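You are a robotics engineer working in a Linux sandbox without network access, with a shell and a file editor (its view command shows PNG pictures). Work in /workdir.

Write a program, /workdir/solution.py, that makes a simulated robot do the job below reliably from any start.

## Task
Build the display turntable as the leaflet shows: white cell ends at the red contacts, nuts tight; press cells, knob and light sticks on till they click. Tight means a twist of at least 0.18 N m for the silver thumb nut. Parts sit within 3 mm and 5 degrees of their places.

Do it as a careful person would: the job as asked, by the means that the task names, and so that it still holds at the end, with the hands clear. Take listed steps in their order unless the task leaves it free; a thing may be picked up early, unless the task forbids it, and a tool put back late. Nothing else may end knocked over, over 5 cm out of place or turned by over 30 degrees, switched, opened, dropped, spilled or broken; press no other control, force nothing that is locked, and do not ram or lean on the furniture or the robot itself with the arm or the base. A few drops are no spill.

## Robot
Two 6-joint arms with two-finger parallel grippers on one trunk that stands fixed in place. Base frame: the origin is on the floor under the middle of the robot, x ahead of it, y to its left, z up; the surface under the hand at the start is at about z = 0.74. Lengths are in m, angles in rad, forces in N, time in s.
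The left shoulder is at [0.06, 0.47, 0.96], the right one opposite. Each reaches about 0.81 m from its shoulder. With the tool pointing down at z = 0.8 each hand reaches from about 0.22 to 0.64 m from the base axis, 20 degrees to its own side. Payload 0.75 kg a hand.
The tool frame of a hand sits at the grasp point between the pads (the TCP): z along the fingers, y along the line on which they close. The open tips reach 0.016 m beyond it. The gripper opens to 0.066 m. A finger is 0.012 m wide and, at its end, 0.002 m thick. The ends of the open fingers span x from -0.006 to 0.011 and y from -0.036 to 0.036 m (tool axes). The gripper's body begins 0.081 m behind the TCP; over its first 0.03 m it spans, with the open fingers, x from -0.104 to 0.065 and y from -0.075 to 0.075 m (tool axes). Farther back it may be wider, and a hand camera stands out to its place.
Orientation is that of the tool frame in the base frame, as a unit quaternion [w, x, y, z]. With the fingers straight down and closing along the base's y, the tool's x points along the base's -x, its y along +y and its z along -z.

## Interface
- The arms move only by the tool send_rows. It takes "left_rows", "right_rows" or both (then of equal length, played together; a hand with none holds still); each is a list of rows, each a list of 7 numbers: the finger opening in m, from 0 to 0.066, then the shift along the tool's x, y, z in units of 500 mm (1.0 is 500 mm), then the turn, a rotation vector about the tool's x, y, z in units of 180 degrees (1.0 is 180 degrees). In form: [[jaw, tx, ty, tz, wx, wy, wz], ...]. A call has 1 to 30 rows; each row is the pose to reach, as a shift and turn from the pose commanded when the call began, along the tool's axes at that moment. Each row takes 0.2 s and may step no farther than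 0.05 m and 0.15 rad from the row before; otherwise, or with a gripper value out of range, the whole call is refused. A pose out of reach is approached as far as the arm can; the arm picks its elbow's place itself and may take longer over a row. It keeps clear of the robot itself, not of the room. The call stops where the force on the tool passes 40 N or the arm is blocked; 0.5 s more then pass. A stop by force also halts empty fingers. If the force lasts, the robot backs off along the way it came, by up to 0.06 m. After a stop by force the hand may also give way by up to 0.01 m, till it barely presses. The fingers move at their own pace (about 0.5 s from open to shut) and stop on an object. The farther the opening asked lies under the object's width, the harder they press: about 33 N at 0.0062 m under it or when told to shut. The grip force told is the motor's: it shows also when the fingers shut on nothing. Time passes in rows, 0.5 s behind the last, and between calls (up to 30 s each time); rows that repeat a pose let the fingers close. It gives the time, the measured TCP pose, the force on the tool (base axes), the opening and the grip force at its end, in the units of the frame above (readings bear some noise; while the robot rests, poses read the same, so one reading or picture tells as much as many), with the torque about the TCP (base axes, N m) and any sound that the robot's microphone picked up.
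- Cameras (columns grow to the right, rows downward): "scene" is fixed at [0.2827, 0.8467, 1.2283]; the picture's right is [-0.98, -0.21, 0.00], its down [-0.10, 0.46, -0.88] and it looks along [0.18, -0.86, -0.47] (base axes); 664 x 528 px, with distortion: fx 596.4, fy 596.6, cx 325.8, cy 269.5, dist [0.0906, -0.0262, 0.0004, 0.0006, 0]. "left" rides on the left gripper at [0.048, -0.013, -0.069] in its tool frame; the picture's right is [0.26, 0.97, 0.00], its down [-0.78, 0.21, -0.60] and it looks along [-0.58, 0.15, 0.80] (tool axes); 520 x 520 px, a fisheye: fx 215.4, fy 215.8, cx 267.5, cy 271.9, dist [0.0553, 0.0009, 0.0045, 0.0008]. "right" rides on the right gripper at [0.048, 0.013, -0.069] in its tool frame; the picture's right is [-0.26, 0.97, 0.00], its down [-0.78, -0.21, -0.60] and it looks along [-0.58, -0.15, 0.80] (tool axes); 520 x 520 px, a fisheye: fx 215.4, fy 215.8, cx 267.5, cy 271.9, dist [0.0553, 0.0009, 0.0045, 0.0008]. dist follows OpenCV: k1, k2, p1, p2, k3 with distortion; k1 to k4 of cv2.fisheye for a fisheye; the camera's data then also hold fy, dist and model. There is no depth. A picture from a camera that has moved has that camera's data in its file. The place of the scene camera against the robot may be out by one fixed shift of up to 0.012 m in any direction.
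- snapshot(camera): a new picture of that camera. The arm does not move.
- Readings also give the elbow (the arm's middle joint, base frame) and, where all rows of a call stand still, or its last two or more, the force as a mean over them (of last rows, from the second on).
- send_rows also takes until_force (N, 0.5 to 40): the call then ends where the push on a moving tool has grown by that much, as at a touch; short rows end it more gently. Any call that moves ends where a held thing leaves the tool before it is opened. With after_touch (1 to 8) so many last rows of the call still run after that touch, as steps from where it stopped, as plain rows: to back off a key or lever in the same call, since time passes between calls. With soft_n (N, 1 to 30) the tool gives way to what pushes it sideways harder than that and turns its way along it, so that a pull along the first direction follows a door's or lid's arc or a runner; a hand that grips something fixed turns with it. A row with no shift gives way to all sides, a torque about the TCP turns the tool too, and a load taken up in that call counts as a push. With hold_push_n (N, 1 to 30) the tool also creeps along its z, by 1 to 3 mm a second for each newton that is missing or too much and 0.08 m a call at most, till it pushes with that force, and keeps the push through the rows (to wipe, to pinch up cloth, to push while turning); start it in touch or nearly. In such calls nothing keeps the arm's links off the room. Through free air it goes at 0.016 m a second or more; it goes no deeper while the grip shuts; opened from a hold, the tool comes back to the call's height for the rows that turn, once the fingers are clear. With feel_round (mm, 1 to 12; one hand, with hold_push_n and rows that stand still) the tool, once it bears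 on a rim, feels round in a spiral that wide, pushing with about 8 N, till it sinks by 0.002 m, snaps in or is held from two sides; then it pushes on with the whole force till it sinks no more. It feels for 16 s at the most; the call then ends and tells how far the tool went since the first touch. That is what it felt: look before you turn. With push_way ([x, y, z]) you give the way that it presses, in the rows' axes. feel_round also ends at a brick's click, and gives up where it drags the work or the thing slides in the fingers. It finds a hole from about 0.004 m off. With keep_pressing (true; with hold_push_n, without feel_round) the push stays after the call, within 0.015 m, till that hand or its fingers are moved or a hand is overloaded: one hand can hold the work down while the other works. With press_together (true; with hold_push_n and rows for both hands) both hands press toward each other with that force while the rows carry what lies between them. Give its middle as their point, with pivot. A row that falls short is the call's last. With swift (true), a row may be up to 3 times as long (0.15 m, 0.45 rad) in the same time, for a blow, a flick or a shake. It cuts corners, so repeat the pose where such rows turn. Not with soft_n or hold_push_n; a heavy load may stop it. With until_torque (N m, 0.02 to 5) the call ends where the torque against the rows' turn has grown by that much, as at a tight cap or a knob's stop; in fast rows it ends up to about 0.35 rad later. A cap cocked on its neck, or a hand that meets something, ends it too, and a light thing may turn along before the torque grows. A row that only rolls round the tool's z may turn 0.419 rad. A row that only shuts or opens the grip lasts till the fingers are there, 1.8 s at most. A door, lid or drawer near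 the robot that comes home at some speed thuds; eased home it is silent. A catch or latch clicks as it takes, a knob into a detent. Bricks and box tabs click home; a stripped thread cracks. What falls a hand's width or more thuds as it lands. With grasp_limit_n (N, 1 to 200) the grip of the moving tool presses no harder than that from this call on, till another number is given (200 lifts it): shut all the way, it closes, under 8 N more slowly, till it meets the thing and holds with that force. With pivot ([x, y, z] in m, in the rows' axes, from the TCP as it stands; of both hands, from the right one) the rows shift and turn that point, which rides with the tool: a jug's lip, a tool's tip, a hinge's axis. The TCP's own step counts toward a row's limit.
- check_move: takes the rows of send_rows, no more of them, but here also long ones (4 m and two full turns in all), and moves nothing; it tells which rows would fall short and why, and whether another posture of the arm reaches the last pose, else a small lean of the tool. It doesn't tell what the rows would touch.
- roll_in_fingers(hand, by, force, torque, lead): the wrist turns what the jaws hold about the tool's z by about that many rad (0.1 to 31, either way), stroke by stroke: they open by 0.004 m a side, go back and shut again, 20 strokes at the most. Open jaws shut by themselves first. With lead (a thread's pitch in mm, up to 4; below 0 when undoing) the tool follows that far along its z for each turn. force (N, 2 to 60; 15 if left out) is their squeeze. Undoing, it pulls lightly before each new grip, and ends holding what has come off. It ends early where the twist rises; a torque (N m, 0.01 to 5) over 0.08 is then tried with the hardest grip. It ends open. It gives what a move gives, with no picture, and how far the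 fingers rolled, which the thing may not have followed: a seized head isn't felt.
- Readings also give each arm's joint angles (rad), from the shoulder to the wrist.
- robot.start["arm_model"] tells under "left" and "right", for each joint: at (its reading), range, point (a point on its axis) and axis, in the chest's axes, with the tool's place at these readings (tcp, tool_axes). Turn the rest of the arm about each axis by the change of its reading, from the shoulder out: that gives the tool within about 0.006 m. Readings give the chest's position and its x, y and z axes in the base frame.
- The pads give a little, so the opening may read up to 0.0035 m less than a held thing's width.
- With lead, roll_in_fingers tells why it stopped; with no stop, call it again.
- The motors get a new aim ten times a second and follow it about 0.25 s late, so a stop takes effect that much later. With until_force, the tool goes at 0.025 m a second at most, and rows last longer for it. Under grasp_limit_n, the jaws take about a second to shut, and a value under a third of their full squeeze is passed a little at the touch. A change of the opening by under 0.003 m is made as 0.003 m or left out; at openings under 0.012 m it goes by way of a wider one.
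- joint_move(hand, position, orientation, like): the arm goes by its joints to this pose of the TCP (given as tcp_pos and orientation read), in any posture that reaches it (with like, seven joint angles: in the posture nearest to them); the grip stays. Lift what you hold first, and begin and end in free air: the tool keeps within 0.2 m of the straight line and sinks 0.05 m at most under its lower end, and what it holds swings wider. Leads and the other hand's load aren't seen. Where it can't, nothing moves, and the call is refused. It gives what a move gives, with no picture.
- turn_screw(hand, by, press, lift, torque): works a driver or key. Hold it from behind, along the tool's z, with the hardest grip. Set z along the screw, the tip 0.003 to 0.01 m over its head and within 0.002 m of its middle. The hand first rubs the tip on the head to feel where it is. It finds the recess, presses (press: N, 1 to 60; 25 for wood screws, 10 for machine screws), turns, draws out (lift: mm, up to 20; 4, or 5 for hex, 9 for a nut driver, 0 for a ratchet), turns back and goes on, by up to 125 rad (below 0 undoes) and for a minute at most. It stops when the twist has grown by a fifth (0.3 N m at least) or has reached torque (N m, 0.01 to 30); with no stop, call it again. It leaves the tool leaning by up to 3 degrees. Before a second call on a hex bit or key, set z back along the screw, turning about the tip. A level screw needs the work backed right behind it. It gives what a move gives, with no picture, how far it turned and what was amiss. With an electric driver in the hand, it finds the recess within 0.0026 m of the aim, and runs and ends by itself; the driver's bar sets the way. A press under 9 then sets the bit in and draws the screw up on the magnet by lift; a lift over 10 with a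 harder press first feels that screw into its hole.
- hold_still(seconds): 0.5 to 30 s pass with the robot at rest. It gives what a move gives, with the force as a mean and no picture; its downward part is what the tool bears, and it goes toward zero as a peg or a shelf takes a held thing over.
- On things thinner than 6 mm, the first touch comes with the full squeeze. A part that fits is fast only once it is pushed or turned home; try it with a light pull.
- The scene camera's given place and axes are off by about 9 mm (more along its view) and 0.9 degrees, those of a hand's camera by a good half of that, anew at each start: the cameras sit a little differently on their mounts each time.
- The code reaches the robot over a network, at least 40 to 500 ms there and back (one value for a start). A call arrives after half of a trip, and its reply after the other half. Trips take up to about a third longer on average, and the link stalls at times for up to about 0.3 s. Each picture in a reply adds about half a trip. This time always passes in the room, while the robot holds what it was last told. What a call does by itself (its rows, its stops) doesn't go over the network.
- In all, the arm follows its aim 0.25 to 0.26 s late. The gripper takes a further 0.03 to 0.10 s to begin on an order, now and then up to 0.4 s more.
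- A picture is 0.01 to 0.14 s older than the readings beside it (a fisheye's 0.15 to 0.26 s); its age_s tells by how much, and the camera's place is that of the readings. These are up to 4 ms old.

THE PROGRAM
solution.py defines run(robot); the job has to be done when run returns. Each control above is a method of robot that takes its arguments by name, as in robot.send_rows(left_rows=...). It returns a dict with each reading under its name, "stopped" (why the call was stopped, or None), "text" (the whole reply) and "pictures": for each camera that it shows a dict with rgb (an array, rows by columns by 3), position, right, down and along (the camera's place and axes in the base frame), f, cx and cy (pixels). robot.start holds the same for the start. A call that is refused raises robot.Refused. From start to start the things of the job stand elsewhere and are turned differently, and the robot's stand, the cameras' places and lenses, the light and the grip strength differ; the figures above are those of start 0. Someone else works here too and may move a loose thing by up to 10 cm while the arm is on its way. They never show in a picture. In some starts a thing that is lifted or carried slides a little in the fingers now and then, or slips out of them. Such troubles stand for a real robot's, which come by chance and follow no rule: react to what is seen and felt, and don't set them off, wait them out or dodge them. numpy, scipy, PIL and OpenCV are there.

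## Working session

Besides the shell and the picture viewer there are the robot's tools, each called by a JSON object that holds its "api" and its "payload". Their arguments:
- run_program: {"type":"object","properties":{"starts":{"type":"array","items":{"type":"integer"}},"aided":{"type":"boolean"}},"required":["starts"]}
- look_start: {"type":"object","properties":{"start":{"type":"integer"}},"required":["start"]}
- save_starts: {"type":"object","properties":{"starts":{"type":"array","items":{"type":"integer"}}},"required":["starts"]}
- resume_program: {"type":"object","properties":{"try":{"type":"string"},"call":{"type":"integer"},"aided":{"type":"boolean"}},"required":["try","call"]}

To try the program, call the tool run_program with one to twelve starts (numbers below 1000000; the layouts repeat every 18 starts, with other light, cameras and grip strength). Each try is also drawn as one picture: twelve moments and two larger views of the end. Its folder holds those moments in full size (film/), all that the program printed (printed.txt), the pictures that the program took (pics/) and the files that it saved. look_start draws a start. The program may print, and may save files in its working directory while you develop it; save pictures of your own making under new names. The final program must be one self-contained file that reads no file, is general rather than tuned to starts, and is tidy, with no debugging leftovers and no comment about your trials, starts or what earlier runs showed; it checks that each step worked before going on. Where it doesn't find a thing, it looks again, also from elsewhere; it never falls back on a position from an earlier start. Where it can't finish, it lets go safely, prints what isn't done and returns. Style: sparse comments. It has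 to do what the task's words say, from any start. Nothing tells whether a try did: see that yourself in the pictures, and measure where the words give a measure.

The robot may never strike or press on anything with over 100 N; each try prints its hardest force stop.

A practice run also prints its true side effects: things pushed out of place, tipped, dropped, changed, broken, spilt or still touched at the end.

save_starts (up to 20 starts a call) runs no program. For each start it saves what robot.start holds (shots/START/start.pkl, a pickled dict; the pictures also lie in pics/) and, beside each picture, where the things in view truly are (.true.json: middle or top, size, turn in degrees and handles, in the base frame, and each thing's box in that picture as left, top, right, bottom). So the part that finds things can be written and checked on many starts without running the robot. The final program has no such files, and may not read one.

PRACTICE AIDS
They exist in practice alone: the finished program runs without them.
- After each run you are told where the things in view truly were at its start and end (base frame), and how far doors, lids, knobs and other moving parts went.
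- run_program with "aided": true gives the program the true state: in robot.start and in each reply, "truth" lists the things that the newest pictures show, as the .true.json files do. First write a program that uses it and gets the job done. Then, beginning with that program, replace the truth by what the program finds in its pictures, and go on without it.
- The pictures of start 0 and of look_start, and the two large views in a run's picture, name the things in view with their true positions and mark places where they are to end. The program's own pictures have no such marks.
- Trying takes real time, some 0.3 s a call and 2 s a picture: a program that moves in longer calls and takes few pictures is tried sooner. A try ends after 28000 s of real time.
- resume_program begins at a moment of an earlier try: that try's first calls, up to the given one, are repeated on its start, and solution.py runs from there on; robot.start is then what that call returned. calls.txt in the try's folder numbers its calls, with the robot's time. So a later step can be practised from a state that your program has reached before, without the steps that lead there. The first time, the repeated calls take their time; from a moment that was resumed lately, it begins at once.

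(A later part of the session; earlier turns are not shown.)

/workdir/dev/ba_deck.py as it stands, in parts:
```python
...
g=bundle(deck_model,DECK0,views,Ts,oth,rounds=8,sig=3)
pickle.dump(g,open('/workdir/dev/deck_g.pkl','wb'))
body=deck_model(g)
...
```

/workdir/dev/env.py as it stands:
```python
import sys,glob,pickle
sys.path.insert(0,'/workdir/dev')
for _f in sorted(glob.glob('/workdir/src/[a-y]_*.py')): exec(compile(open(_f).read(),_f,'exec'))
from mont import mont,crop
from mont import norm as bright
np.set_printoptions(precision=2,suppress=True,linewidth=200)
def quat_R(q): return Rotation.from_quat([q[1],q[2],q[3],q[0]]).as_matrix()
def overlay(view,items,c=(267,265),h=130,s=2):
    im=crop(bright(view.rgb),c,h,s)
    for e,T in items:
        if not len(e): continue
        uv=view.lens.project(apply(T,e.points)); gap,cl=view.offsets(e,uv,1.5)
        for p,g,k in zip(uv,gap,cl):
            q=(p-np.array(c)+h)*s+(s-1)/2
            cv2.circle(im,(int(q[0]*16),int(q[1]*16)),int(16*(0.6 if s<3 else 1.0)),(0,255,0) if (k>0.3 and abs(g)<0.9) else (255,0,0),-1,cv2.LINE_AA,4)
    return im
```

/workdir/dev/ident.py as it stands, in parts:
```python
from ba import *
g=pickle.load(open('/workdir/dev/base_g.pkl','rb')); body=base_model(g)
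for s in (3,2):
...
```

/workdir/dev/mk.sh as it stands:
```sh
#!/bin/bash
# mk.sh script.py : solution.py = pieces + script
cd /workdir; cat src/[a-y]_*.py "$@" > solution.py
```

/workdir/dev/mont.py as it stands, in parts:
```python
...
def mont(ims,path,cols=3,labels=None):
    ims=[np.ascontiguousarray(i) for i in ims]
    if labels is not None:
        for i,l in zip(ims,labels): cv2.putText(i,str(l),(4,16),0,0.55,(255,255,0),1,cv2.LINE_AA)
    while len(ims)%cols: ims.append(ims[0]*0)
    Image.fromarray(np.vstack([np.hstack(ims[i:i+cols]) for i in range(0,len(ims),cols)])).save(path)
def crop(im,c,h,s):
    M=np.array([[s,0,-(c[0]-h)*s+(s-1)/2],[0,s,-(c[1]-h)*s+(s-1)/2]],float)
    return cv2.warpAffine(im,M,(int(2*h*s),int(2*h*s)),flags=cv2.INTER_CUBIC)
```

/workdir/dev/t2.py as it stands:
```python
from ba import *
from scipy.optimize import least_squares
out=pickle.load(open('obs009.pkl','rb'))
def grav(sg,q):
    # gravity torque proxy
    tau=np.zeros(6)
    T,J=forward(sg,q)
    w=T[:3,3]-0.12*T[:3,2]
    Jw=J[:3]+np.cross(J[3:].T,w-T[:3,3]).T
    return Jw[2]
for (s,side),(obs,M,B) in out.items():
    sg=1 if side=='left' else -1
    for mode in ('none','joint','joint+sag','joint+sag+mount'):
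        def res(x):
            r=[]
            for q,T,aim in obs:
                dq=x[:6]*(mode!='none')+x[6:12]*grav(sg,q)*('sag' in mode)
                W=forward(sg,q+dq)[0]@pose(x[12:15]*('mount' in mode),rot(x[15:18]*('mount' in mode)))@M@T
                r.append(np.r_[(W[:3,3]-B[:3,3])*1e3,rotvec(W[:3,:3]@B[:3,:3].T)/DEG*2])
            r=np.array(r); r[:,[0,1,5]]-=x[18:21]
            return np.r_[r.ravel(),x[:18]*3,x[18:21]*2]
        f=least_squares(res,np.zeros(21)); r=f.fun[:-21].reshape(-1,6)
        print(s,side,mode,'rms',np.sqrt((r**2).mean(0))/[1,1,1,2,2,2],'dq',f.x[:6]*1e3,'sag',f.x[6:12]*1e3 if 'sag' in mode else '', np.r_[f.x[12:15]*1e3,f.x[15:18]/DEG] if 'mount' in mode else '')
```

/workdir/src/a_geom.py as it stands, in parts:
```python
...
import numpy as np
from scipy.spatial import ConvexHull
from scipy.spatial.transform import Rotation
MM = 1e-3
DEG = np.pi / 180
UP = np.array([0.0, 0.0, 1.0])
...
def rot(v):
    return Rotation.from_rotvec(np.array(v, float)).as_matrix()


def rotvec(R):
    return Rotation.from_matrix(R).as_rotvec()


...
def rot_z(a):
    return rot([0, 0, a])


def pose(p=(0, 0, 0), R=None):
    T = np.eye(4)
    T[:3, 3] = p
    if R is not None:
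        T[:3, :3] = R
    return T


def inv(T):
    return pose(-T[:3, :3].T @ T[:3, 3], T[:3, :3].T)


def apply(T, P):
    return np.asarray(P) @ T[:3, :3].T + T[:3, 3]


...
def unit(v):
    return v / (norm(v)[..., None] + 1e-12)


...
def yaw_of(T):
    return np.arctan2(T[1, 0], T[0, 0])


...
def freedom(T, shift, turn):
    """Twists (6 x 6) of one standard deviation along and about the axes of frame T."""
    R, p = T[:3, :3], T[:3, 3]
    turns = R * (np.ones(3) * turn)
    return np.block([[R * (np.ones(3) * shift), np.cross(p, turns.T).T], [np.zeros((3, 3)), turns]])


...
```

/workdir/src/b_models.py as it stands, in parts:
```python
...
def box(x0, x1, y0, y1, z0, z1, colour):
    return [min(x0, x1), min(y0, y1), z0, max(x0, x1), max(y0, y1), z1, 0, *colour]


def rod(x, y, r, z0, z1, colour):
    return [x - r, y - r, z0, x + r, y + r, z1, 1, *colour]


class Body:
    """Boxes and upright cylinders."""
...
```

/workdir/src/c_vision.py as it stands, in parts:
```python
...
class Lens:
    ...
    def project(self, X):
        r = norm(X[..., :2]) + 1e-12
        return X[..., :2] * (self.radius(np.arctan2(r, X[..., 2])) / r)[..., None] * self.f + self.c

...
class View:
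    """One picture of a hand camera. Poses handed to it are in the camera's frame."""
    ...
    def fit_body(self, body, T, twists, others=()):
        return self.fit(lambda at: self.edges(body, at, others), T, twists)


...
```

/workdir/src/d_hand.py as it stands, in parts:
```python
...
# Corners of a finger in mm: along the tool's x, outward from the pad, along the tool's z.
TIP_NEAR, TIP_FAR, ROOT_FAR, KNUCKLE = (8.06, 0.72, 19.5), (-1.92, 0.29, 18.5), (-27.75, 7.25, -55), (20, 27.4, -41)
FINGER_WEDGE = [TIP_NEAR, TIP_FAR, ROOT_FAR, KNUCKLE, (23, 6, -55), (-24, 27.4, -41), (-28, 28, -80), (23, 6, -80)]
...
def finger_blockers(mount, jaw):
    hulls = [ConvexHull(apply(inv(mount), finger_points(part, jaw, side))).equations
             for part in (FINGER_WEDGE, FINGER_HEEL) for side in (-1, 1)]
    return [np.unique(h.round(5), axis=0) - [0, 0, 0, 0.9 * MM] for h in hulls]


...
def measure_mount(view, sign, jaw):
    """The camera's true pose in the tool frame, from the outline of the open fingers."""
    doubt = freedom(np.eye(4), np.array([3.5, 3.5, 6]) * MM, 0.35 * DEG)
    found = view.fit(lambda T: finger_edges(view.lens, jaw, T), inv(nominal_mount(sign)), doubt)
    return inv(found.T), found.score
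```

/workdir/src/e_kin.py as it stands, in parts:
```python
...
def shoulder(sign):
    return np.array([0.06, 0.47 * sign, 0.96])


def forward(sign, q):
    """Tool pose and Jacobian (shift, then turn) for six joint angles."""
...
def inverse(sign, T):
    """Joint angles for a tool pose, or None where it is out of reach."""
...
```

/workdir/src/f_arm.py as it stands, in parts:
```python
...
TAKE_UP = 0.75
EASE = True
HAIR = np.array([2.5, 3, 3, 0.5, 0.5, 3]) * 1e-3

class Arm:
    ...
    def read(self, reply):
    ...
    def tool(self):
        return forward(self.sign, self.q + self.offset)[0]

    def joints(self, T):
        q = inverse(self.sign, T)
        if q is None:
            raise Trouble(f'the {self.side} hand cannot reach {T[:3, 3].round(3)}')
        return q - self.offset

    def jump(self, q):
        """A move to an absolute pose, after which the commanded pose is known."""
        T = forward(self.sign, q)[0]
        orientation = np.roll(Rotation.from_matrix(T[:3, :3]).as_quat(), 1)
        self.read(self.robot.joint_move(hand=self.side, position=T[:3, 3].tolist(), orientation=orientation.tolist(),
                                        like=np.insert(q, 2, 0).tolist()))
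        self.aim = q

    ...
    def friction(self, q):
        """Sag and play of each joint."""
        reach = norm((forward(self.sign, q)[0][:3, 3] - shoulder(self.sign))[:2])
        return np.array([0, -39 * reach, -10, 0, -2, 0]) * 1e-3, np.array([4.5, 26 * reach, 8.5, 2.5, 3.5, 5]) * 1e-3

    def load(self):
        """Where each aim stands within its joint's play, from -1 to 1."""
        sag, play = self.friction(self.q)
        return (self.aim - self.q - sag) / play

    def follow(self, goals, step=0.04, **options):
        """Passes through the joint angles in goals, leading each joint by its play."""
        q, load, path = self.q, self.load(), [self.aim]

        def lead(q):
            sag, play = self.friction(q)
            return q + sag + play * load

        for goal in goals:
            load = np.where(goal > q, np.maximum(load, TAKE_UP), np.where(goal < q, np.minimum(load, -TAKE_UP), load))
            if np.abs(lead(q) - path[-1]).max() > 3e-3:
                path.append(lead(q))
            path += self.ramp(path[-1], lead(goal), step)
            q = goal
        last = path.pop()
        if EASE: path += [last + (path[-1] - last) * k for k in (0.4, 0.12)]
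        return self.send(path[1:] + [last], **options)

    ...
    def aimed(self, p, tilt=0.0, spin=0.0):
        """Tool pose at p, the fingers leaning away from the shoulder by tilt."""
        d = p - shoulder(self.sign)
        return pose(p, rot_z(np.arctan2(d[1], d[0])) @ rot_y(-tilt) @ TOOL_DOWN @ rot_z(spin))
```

```bash
cd /workdir
cd dev; cat > t4.py <<'E'
from ba import *
l=pickle.load(open('/workdir/runs/005_start14/log.pkl','rb'))
print([(i,o['name'],o['side'][0]) for i,o in enumerate(l)])
idx=[i for i,o in enumerate(l) if o['side']=='right' and o['name']!='base'][:12]
mont([crop(bright(l[i]['pictures'][l[i]['side']]['rgb']),(267,250),95,2.2) for i in idx],'m1.png',4,[f"{i} {l[i]['name']}" for i in idx])
E
python t4.py
```

```text
[(0, 'base', 'l'), (1, 'base', 'l'), (2, 'base', 'l'), (3, 'base', 'l'), (4, 'base', 'l'), (5, 'base', 'l'), (6, 'base', 'l'), (7, 'base', 'l'), (8, 'base', 'l'), (9, 'base', 'l'), (10, 'base', 'l'), (11, 'base', 'l'), (12, 'base', 'l'), (13, 'deck', 'l'), (14, 'deck', 'l'), (15, 'deck', 'l'), (16, 'deck', 'l'), (17, 'nut', 'l'), (18, 'nut', 'l'), (19, 'nut', 'l'), (20, 'stick', 'l'), (21, 'stick', 'l'), (22, 'motor', 'r'), (23, 'motor', 'r'), (24, 'motor', 'r'), (25, 'gears', 'r'), (26, 'gears', 'r'), (27, 'orange', 'r'), (28, 'cell', 'r'), (29, 'cell', 'r'), (30, 'cell', 'r'), (31, 'platter', 'r'), (32, 'platter', 'r'), (33, 'knob', 'r'), (34, 'knob', 'r'), (35, 'knob', 'r')]
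```

View /workdir/dev/m1.png

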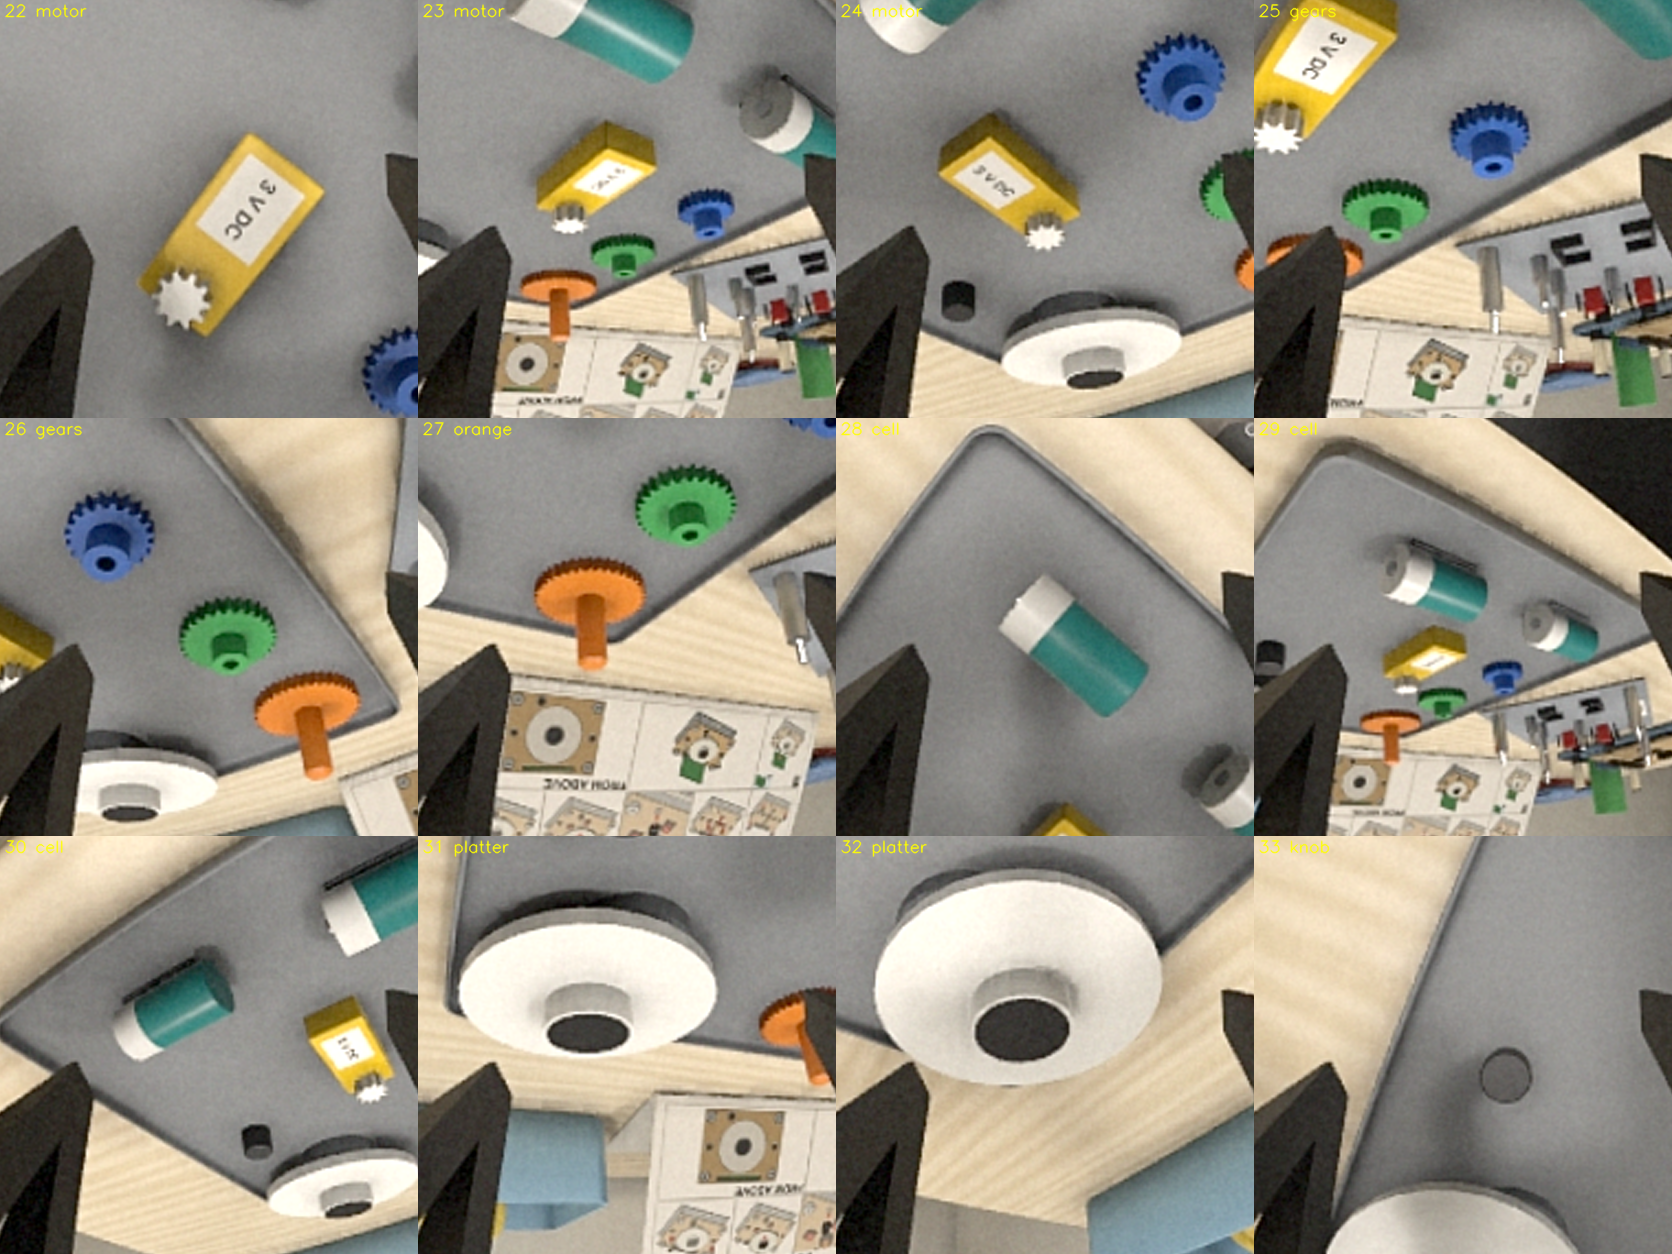

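```bash
cd /workdir; python - <<'E'
import pickle
print({k:round(v,2) for k,v in pickle.load(open('dev/base_g.pkl','rb')).items()}); print({k:round(v,2) for k,v in pickle.load(open('dev/deck_g.pkl','rb')).items()})
s=open('src/f_arm.py').read()
s=s.replace("return np.array([0, -39 * reach, -10, 0, -2, 0]) * 1e-3, np.array([4.5, 26 * reach, 8.5, 2.5, 3.5, 5]) * 1e-3","return np.array([0, -42 * reach, -10, 0, -1, 0]) * 1e-3, np.array([4.2, 25 * reach, 8, 1.2, 1.5, 5]) * 1e-3")
s=s.replace("if EASE: path +=","path +=").replace("EASE = True\n","")
open('src/f_arm.py','w').write(s)
s=open('src/d_hand.py').read()
s=s.replace("(8.06, 0.72, 19.5), (-1.92, 0.29, 18.5), (-27.75, 7.25, -55), (20, 27.4, -41)","(8.1, 0.72, 18), (-1.9, 0.29, 17), (-27.7, 7.25, -56.5), (20, 27.4, -42.5)")
open('src/d_hand.py','w').write(s)
E
cat >> src/b_models.py <<'E'


WOOD, PLY, PLATE, STEEL = (0.8, 0.72, 0.56), (0.8, 0.62, 0.38), (0.4, 0.43, 0.47), (0.48, 0.48, 0.48)
BLACK, WHITE, RED, HOLE = (0.1, 0.1, 0.1), (0.9, 0.9, 0.86), (0.65, 0.12, 0.1), (0.12, 0.09, 0.06)
SIDES = (-1, 1)
POSTS = [(90 * i, 68 * j) for i in SIDES for j in SIDES]
PINS = {'orange': (0, 0), 'blue': (22.5, 39), 'green': (58.4, 42.8)}
CRADLE, BEDS = (67.25, -4.3), [(-68, 22), (-68, -22)]


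def cradle(x, y):
    ends = [box(x - 17.6, x + 17.6, y + 30 * j, y + 32.6 * j, 5, 12.5, BLACK) for j in SIDES]
    return ends + [box(x + 15 * i, x + 17.6 * i, y + 12.4 * j, y + 30 * j, 5, 12.5, BLACK) for i in SIDES for j in SIDES]


def cell_holder(x, y):
    contacts = [box(x + 26.1 * i, x + 29.6 * i, y - 7.5, y + 7.5, 5, 26.8, RED if i > 0 else BLACK) for i in SIDES]
    clips = [box(x + 16.3 * i, x + 21.8 * i, y + 13.45 * j, y + 16 * j, 5, 22, BLACK) for i in SIDES for j in SIDES]
    return [box(x - 22, x + 22, y - 7, y + 7, 5, 9.2, BLACK), *contacts, *clips]


TABLE = Body(box(-2000, 2000, -2000, 2000, -20, 0, WOOD))
BASE = Body(box(-105, 105, -85, 85, 0, 5, PLATE), box(-35, 35, -79, -65, 5, 5.2, WHITE),
            *[rod(*at, *size, STEEL) for at in POSTS for size in ((7, 5, 45), (3, 45, 59))],
            *[rod(*at, *size, STEEL) for at in PINS.values() for size in ((6, 5, 23), (2.9, 23, 39))],
            *cradle(*CRADLE), *cell_holder(*BEDS[0]), *cell_holder(*BEDS[1]))
E
cat > src/g_hand.py <<'E'


# ---------------------------------------------------------------- an arm with its camera

TABLE_Z = 0.74
TABLE_TOP = pose([0, 0, TABLE_Z])
TIP = np.array([3, 0, 17]) * MM


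def stated_pose(picture):
    return pose(picture['position'], rot(rotvec(np.array([picture[k] for k in ('right', 'down', 'along')]).T)))


class Hand(Arm):
    def __init__(self, robot, side):
        super().__init__(robot, side)
        picture = robot.start['pictures'][side]
        self.stated_mount = inv(self.tool) @ stated_pose(picture)
        self.mount = self.first_mount = measure_mount(View(picture), self.sign, self.width)[0]

    def look(self):
        picture = self.robot.snapshot(camera=self.side)['pictures'][self.side]
        view = View(picture, finger_blockers(self.mount, self.width))
        view.hand, view.q = self, inverse(self.sign, stated_pose(picture) @ inv(self.stated_mount))
        return view

    def camera(self, q):
        return forward(self.sign, q + self.offset)[0] @ self.mount


def locate(view, body, T, shift, turn, others=()):
    """Fits a body near pose T; shift and turn are the doubts along and about the vertical-based axes."""
    camera = view.hand.camera(view.q)
    back = inv(camera)
    scene = [(other, back @ at) for other, at in ((TABLE, TABLE_TOP), *others)]
    doubt = freedom(back @ pose(T[:3, 3]), np.array(shift) * MM, np.array(turn) * DEG)
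    found = view.fit_body(body, back @ T, doubt, scene)
    found.seen, found.T = found.T, camera @ found.T
    return found


def on_table(x, y, yaw):
    return pose([x, y, TABLE_Z], rot_z(yaw))


def calibrate(hands, groups):
    """Joint offsets and camera mounts from views of the base; each group holds (view, fit) pairs of one position."""
    doubt = np.tile(np.r_[25, 7, 7, 45, 30, 35, 0.3, 0.3, 0.7, 5, 5, 5] * 1e-3, 2)

    def adopt(x):
        for hand, v in zip(hands, (x[:24] * doubt).reshape(2, 12)):
            hand.offset = v[:6]
            hand.mount = pose(TIP + v[6:9], rot(v[9:])) @ pose(-TIP) @ hand.first_mount

    def misses(x):
        adopt(x)
        out = [x[:24]]
        for group, place in zip(groups, x[24:].reshape(-1, 3)):
            for view, fit in group:
                D = inv(on_table(*place)) @ view.hand.camera(view.q) @ fit.seen
                out += [D[:3, 3] / (0.4 * MM), rotvec(D[:3, :3]) / (0.2 * DEG)]
        return np.concatenate(out)

    places = [[*group[-1][1].T[:2, 3], yaw_of(group[-1][1].T)] for group in groups]
    best = least_squares(misses, np.r_[np.zeros(24), np.ravel(places)], loss='soft_l1', f_scale=3, x_scale='jac', xtol=1e-4)
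    adopt(best.x)
    return on_table(*best.x[-3:]), np.sqrt(np.mean(best.fun[24:] ** 2))
E
sed -i 's/^from scipy.spatial import ConvexHull/from scipy.optimize import least_squares\nfrom scipy.spatial import ConvexHull/' src/a_geom.py
cat > dev/x1.py <<'E'

import pickle
def run(robot):
    L=Hand(robot,'left'); R=Hand(robot,'right'); log=[]
    tr={}
    for t in robot.start['truth']: tr.setdefault(t['name'],[]).append(t)
    b=tr['turntable base'][0]; B=on_table(*b['centre'][:2],b['yaw']*DEG)
    home=lambda A: A.joints(A.aimed(np.array([0.3,0.4*A.sign,0.98])))
    def reach(A,p,tilt=0,spin=0):
        for t in np.arange(tilt,0.7,0.02):
            q=inverse(A.sign,A.aimed(p,t,spin))
            if q is not None and q[2]>0.55: return A.joints(A.aimed(p,t,spin))
    for A in (L,R): A.jump(home(A))
    group=[]
    for A in (L,R):
        u=unit((B[:3,3]-shoulder(A.sign))*[1,1,0]); v=np.cross(UP,u)
        for du,dv,h,tilt,spin in ((-.1,0,.17,0,0),(-.03,0,.13,.5,0),(-.06,.04,.15,0.1,1.6),(-.06,-.04,.15,0.3,-1.6),(-.08,0,.12,0,.3)):
            A.follow([reach(A,B[:3,3]+u*du+v*dv+UP*h,tilt,spin)]); view=A.look()
            f=locate(view,BASE,B,9,2.5); f=locate(view,BASE,f.T,3,1.5); group.append((view,f)); print(round(f.score,2),end=' ')
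        A.follow([home(A)])
    t0=time.time(); B,rms=calibrate((L,R),[group]); print(rms,time.time()-t0,B[:3,3],yaw_of(B)/DEG,(L.offset*1e3).round(1),(R.offset*1e3).round(1))
    c=lambda n,i=0:np.array(tr[n][i]['centre'])
    def snap(A,name,p):
        o=robot.snapshot(camera=A.side); pic=o['pictures'][A.side]; q=inverse(A.sign,stated_pose(pic)@inv(A.stated_mount))
        log.append(dict(name=name,p=p,side=A.side,pic=pic,cam=A.camera(q),mount=A.mount,w=A.width,truth=o['truth']))
    def survey(A,name,p,z):
        u=unit((p-shoulder(A.sign))*[1,1,0]); p0=p; p=p*[1,1,0]+UP*z
        A.follow([reach(A,p+UP*0.05)])
        for du,tilt,spin in ((0,0,-1.7),(0,0,0),(-.03,.4,0),(0,0,1.7)):
            A.follow([reach(A,p+u*du,tilt,spin)]); snap(A,name,p0)
        A.follow([reach(A,p+UP*0.05)])
    for n,p,z in (('cell',c('round cell'),.81),('motor',c('gear motor'),.81),('blue',c('blue gear'),.80),('green',c('green gear'),.80),('orange',c('orange gear'),.83),('platter',c('round platter'),.82),('knob',c('blue gear')+[.055,-.168,0],.81)): survey(R,n,p,z)
    R.follow([home(R)])
    for n,p,z in (('wheel',c('red wheel',1),.795),('nut',c('silver thumb nut',1),.80),('deck',c('plywood deck'),.84),('stick',c('green backdrop')+[0,.1,0],.88),('backdrop',c('green backdrop'),.885)): survey(L,n,p,z)
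    p=c('red wheel',1)+[0.02,0.03,0]; p=np.array([B[0,3]+0.02,c('plywood deck')[1]+0.2,0.8]); L.jaw=0.02
    L.follow([reach(L,p+UP*0.1)]); L.follow([reach(L,p-UP*0.03)])
    for z in np.arange(0.764,0.745,-0.003):
        p[2]=z; L.follow([reach(L,p)]); print(round(z,3),L.tool[2,3].round(4),L.force[2],end='; ')
    p[2]=0.9; L.follow([reach(L,p)])
    pickle.dump(log,open('log.pkl','wb'))
import time
E
dev/mk.sh dev/x1.py
```

```text
{'t': np.float64(5.11), 'lx': np.float64(35.14), 'ly0': np.float64(-79.12), 'ly1': np.float64(-64.89), 'px': np.float64(90.21), 'py': np.float64(68.13), 'pr': np.float64(6.82), 'ph': np.float64(45.09), 'sr': np.float64(2.8), 'sh': np.float64(58.76), 'ox': np.float64(0.04), 'oy': np.float64(0.07), 'bx': np.float64(22.6), 'by': np.float64(39.04), 'gx': np.float64(58.54), 'gy': np.float64(42.9), 'gr': np.float64(5.9), 'gh': np.float64(23.01), 'gsr': np.float64(2.84), 'gsh': np.float64(38.94), 'mx': np.float64(67.4), 'my': np.float64(-4.34), 'ma': np.float64(14.91), 'mb': np.float64(29.99), 'mw': np.float64(2.59), 'mh': np.float64(12.51), 'ml': np.float64(12.38), 'cy0': np.float64(-22.0), 'cy1': np.float64(22.12), 'cx': np.float64(-68.09), 'bl': np.float64(22.04), 'bw': np.float64(6.95), 'bh': np.float64(9.25), 'r0': np.float64(26.1), 'r1': np.float64(29.58), 'rw': np.float64(7.52), 'rh': np.float64(26.8), 'k0': np.float64(16.31), 'k1': np.float64(21.79), 'kw0': np.float64(13.45), 'kw1': np.float64(16.03), 'kh': np.float64(22.15)}
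{'t': np.float64(0.65), 'px': np.float64(89.86), 'py': np.float64(67.9), 'hr': np.float64(3.45), 'br': np.float64(14.76), 'bh': np.float64(11.35), 'sx': np.float64(58.67), 'sy0': np.float64(68.92), 'sy1': np.float64(79.58), 'sh': np.float64(10.09), 'lx': np.float64(87.91), 'ly': np.float64(0.06), 'lr': np.float64(8.68), 'lh': np.float64(3.55), 'lsr': np.float64(3.61), 'lsh': np.float64(10.93), 'wr': np.float64(44.01), 'wa': np.float64(8.67), 'wb': np.float64(7.4), 'ww': np.float64(2.88), 'wh': np.float64(5.15), 'kx': np.float64(39.95), 'ky': np.float64(-69.96), 'kr': np.float64(6.9), 'kh': np.float64(3.39), 'ksr': np.float64(2.4), 'ksh': np.float64(12.76)}
```

{"api": "run_program", "payload": {"starts": [2,16], "aided": true}}

```text
start 2: the program ran to its end; ended at 364 s after 155 calls; force stops 1, the hardest at 40 N; side effects: none; picture: runs/013_start2/film.png
truly, at the start (base frame, m): turntable base middle [0.426, 0.034, 0.77], turned 14.0 degrees; gear motor middle [0.397, -0.247, 0.757], turned -2.0 degrees; green gear middle [0.474, -0.172, 0.754], turned -92.0 degrees; blue gear middle [0.399, -0.17, 0.754], turned -92.0 degrees; orange gear middle [0.557, -0.175, 0.768], turned -92.0 degrees; plywood deck middle [0.457, 0.315, 0.763], turned -92.0 degrees; red wheel middle [0.295, 0.41, 0.751], turned -92.0 degrees; red wheel middle [0.293, 0.35, 0.751], turned -92.0 degrees; red wheel middle [0.291, 0.29, 0.751], turned -92.0 degrees; red wheel middle [0.289, 0.23, 0.751], turned -92.0 degrees; round platter middle [0.591, -0.35, 0.765], turned 13.0 degrees; green backdrop middle [0.575, 0.312, 0.794], turned -92.0 degrees; round cell middle [0.317, -0.2, 0.757], turned -92.0 degrees; round cell middle [0.314, -0.3, 0.757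], turned -92.0 degrees; silver thumb nut middle [0.34, 0.409, 0.752], turned -92.0 degrees; silver thumb nut middle [0.338, 0.349, 0.752], turned -92.0 degrees
truly, at the end (base frame, m): turntable base middle [0.426, 0.034, 0.77], turned 14.0 degrees; gear motor middle [0.397, -0.247, 0.757], turned -2.0 degrees; green gear middle [0.474, -0.172, 0.754], turned -92.0 degrees; blue gear middle [0.399, -0.17, 0.754], turned -92.0 degrees; orange gear middle [0.557, -0.175, 0.768], turned -92.0 degrees; plywood deck middle [0.457, 0.315, 0.763], turned -92.0 degrees; red wheel middle [0.295, 0.41, 0.751], turned -92.0 degrees; red wheel middle [0.293, 0.35, 0.751], turned -92.0 degrees; red wheel middle [0.291, 0.29, 0.751], turned -92.0 degrees; red wheel middle [0.289, 0.23, 0.751], turned -92.0 degrees; round platter middle [0.591, -0.35, 0.765], turned 13.0 degrees; green backdrop middle [0.575, 0.312, 0.794], turned -92.0 degrees; round cell middle [0.317, -0.2, 0.757], turned -92.0 degrees; round cell middle [0.314, -0.3, 0.757], turned -92.0 degrees; silver thumb nut middle [0.34, 0.409, 0.752], turned -92.0 degrees; silver thumb nut middle [0.338, 0.349, 0.752], turned -92.0 degrees
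0.82 0.74 0.8 0.79 0.83 0.79 0.76 0.73 0.72 0.77 0.5986217875742247 0.7108016014099121 [0.41947871 0.03309919 0.74      ] 13.405143824293834 [-5.8 -3.9  6.5 24.  17.9 26.8] [ 1.5 -5.2  7.  -1.6 33.4 19.3]
0.764 0.7635 1.8; 0.761 0.7615 2.5; 0.758 0.7589 2.6; 0.755 0.7561 7.0; 0.752 0.7559 14.6; 0.749 0.7556 24.5; 0.746 0.7562 4.0;

start 16: the program ran to its end; ended at 372 s after 156 calls; force stops 1, the hardest at 42 N; side effects: none; picture: runs/013_start16/film.png
truly, at the start (base frame, m): turntable base middle [0.478, -0.027, 0.77], turned 150.0 degrees; gear motor middle [0.402, -0.288, 0.757], turned 29.0 degrees; green gear middle [0.45, -0.222, 0.754], turned -88.0 degrees; blue gear middle [0.375, -0.225, 0.754], turned -88.0 degrees; orange gear middle [0.533, -0.218, 0.768], turned -88.0 degrees; plywood deck middle [0.455, 0.265, 0.763], turned -90.0 degrees; red wheel middle [0.29, 0.355, 0.751], turned -90.0 degrees; red wheel middle [0.29, 0.295, 0.751], turned -90.0 degrees; red wheel middle [0.29, 0.235, 0.751], turned -90.0 degrees; red wheel middle [0.29, 0.175, 0.751], turned -90.0 degrees; round platter middle [0.576, -0.416, 0.764], turned -41.0 degrees; green backdrop middle [0.573, 0.265, 0.794], turned -90.0 degrees; round cell middle [0.295, -0.262, 0.757], turned -88.0 degrees; round cell middle [0.299, -0.362, 0.757], turned -88.0 degrees; silver thumb nut middle [0.335, 0.355, 0.752], turned -90.0 degrees; silver thumb nut middle [0.335, 0.295, 0.752], turned -90.0 degrees
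truly, at the end (base frame, m): turntable base middle [0.478, -0.027, 0.77], turned 150.0 degrees; gear motor middle [0.402, -0.288, 0.757], turned 29.0 degrees; green gear middle [0.45, -0.222, 0.754], turned -88.0 degrees; blue gear middle [0.375, -0.225, 0.754], turned -88.0 degrees; orange gear middle [0.533, -0.218, 0.768], turned -88.0 degrees; plywood deck middle [0.455, 0.265, 0.763], turned -90.0 degrees; red wheel middle [0.29, 0.355, 0.751], turned -90.0 degrees; red wheel middle [0.29, 0.295, 0.751], turned -90.0 degrees; red wheel middle [0.29, 0.235, 0.751], turned -90.0 degrees; red wheel middle [0.29, 0.175, 0.751], turned -90.0 degrees; round platter middle [0.576, -0.416, 0.764], turned -41.0 degrees; green backdrop middle [0.573, 0.265, 0.794], turned -90.0 degrees; round cell middle [0.295, -0.262, 0.757], turned -88.0 degrees; round cell middle [0.299, -0.362, 0.757], turned -88.0 degrees; silver thumb nut middle [0.335, 0.355, 0.752], turned -90.0 degrees; silver thumb nut middle [0.335, 0.295, 0.752], turned -90.0 degrees
0.76 0.8 0.8 0.79 0.84 0.77 0.73 0.8 0.73 0.75 0.8380529972244071 0.9291877746582031 [ 0.48190778 -0.02682617  0.74      ] 149.56151359500586 [-10.1  -3.3   2.6  17.2 -15.4   2.9] [-26.6  -5.4   5.3  58.2  -4.8 -32.6]
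0.764 0.7635 2.2; 0.761 0.7613 2.5; 0.758 0.7576 1.6; 0.755 0.7569 7.5; 0.752 0.7567 14.8; 0.749 0.7564 29.1; 0.746 0.757 1.9;
```

```bash
cd /workdir/dev; cat > t4.py <<'E'
from ba import *
l=pickle.load(open('/workdir/runs/013_start16/log.pkl','rb'))
def cr(o,h=80,s=2.4,dz=0):
    c=Lens(o['pic']).project(apply(inv(o['cam']),o['p']+UP*dz)); return crop(bright(o['pic']['rgb']),c,h,s)
idx=[1,2,5,6,9,10,13,14,17,18,25,26]
mont([cr(l[i]) for i in idx],'m1.png',4,[f"{i} {l[i]['name']}" for i in idx])
idx=[28,29,30,32,33,34,40,41,42,44,45,46]
mont([cr(l[i],*((80,2.4) if i<36 else (128,1.5))) for i in idx],'m2.png',3,[f"{i} {l[i]['name']}" for i in idx])
E
python t4.py
```

```text
(no output)
```

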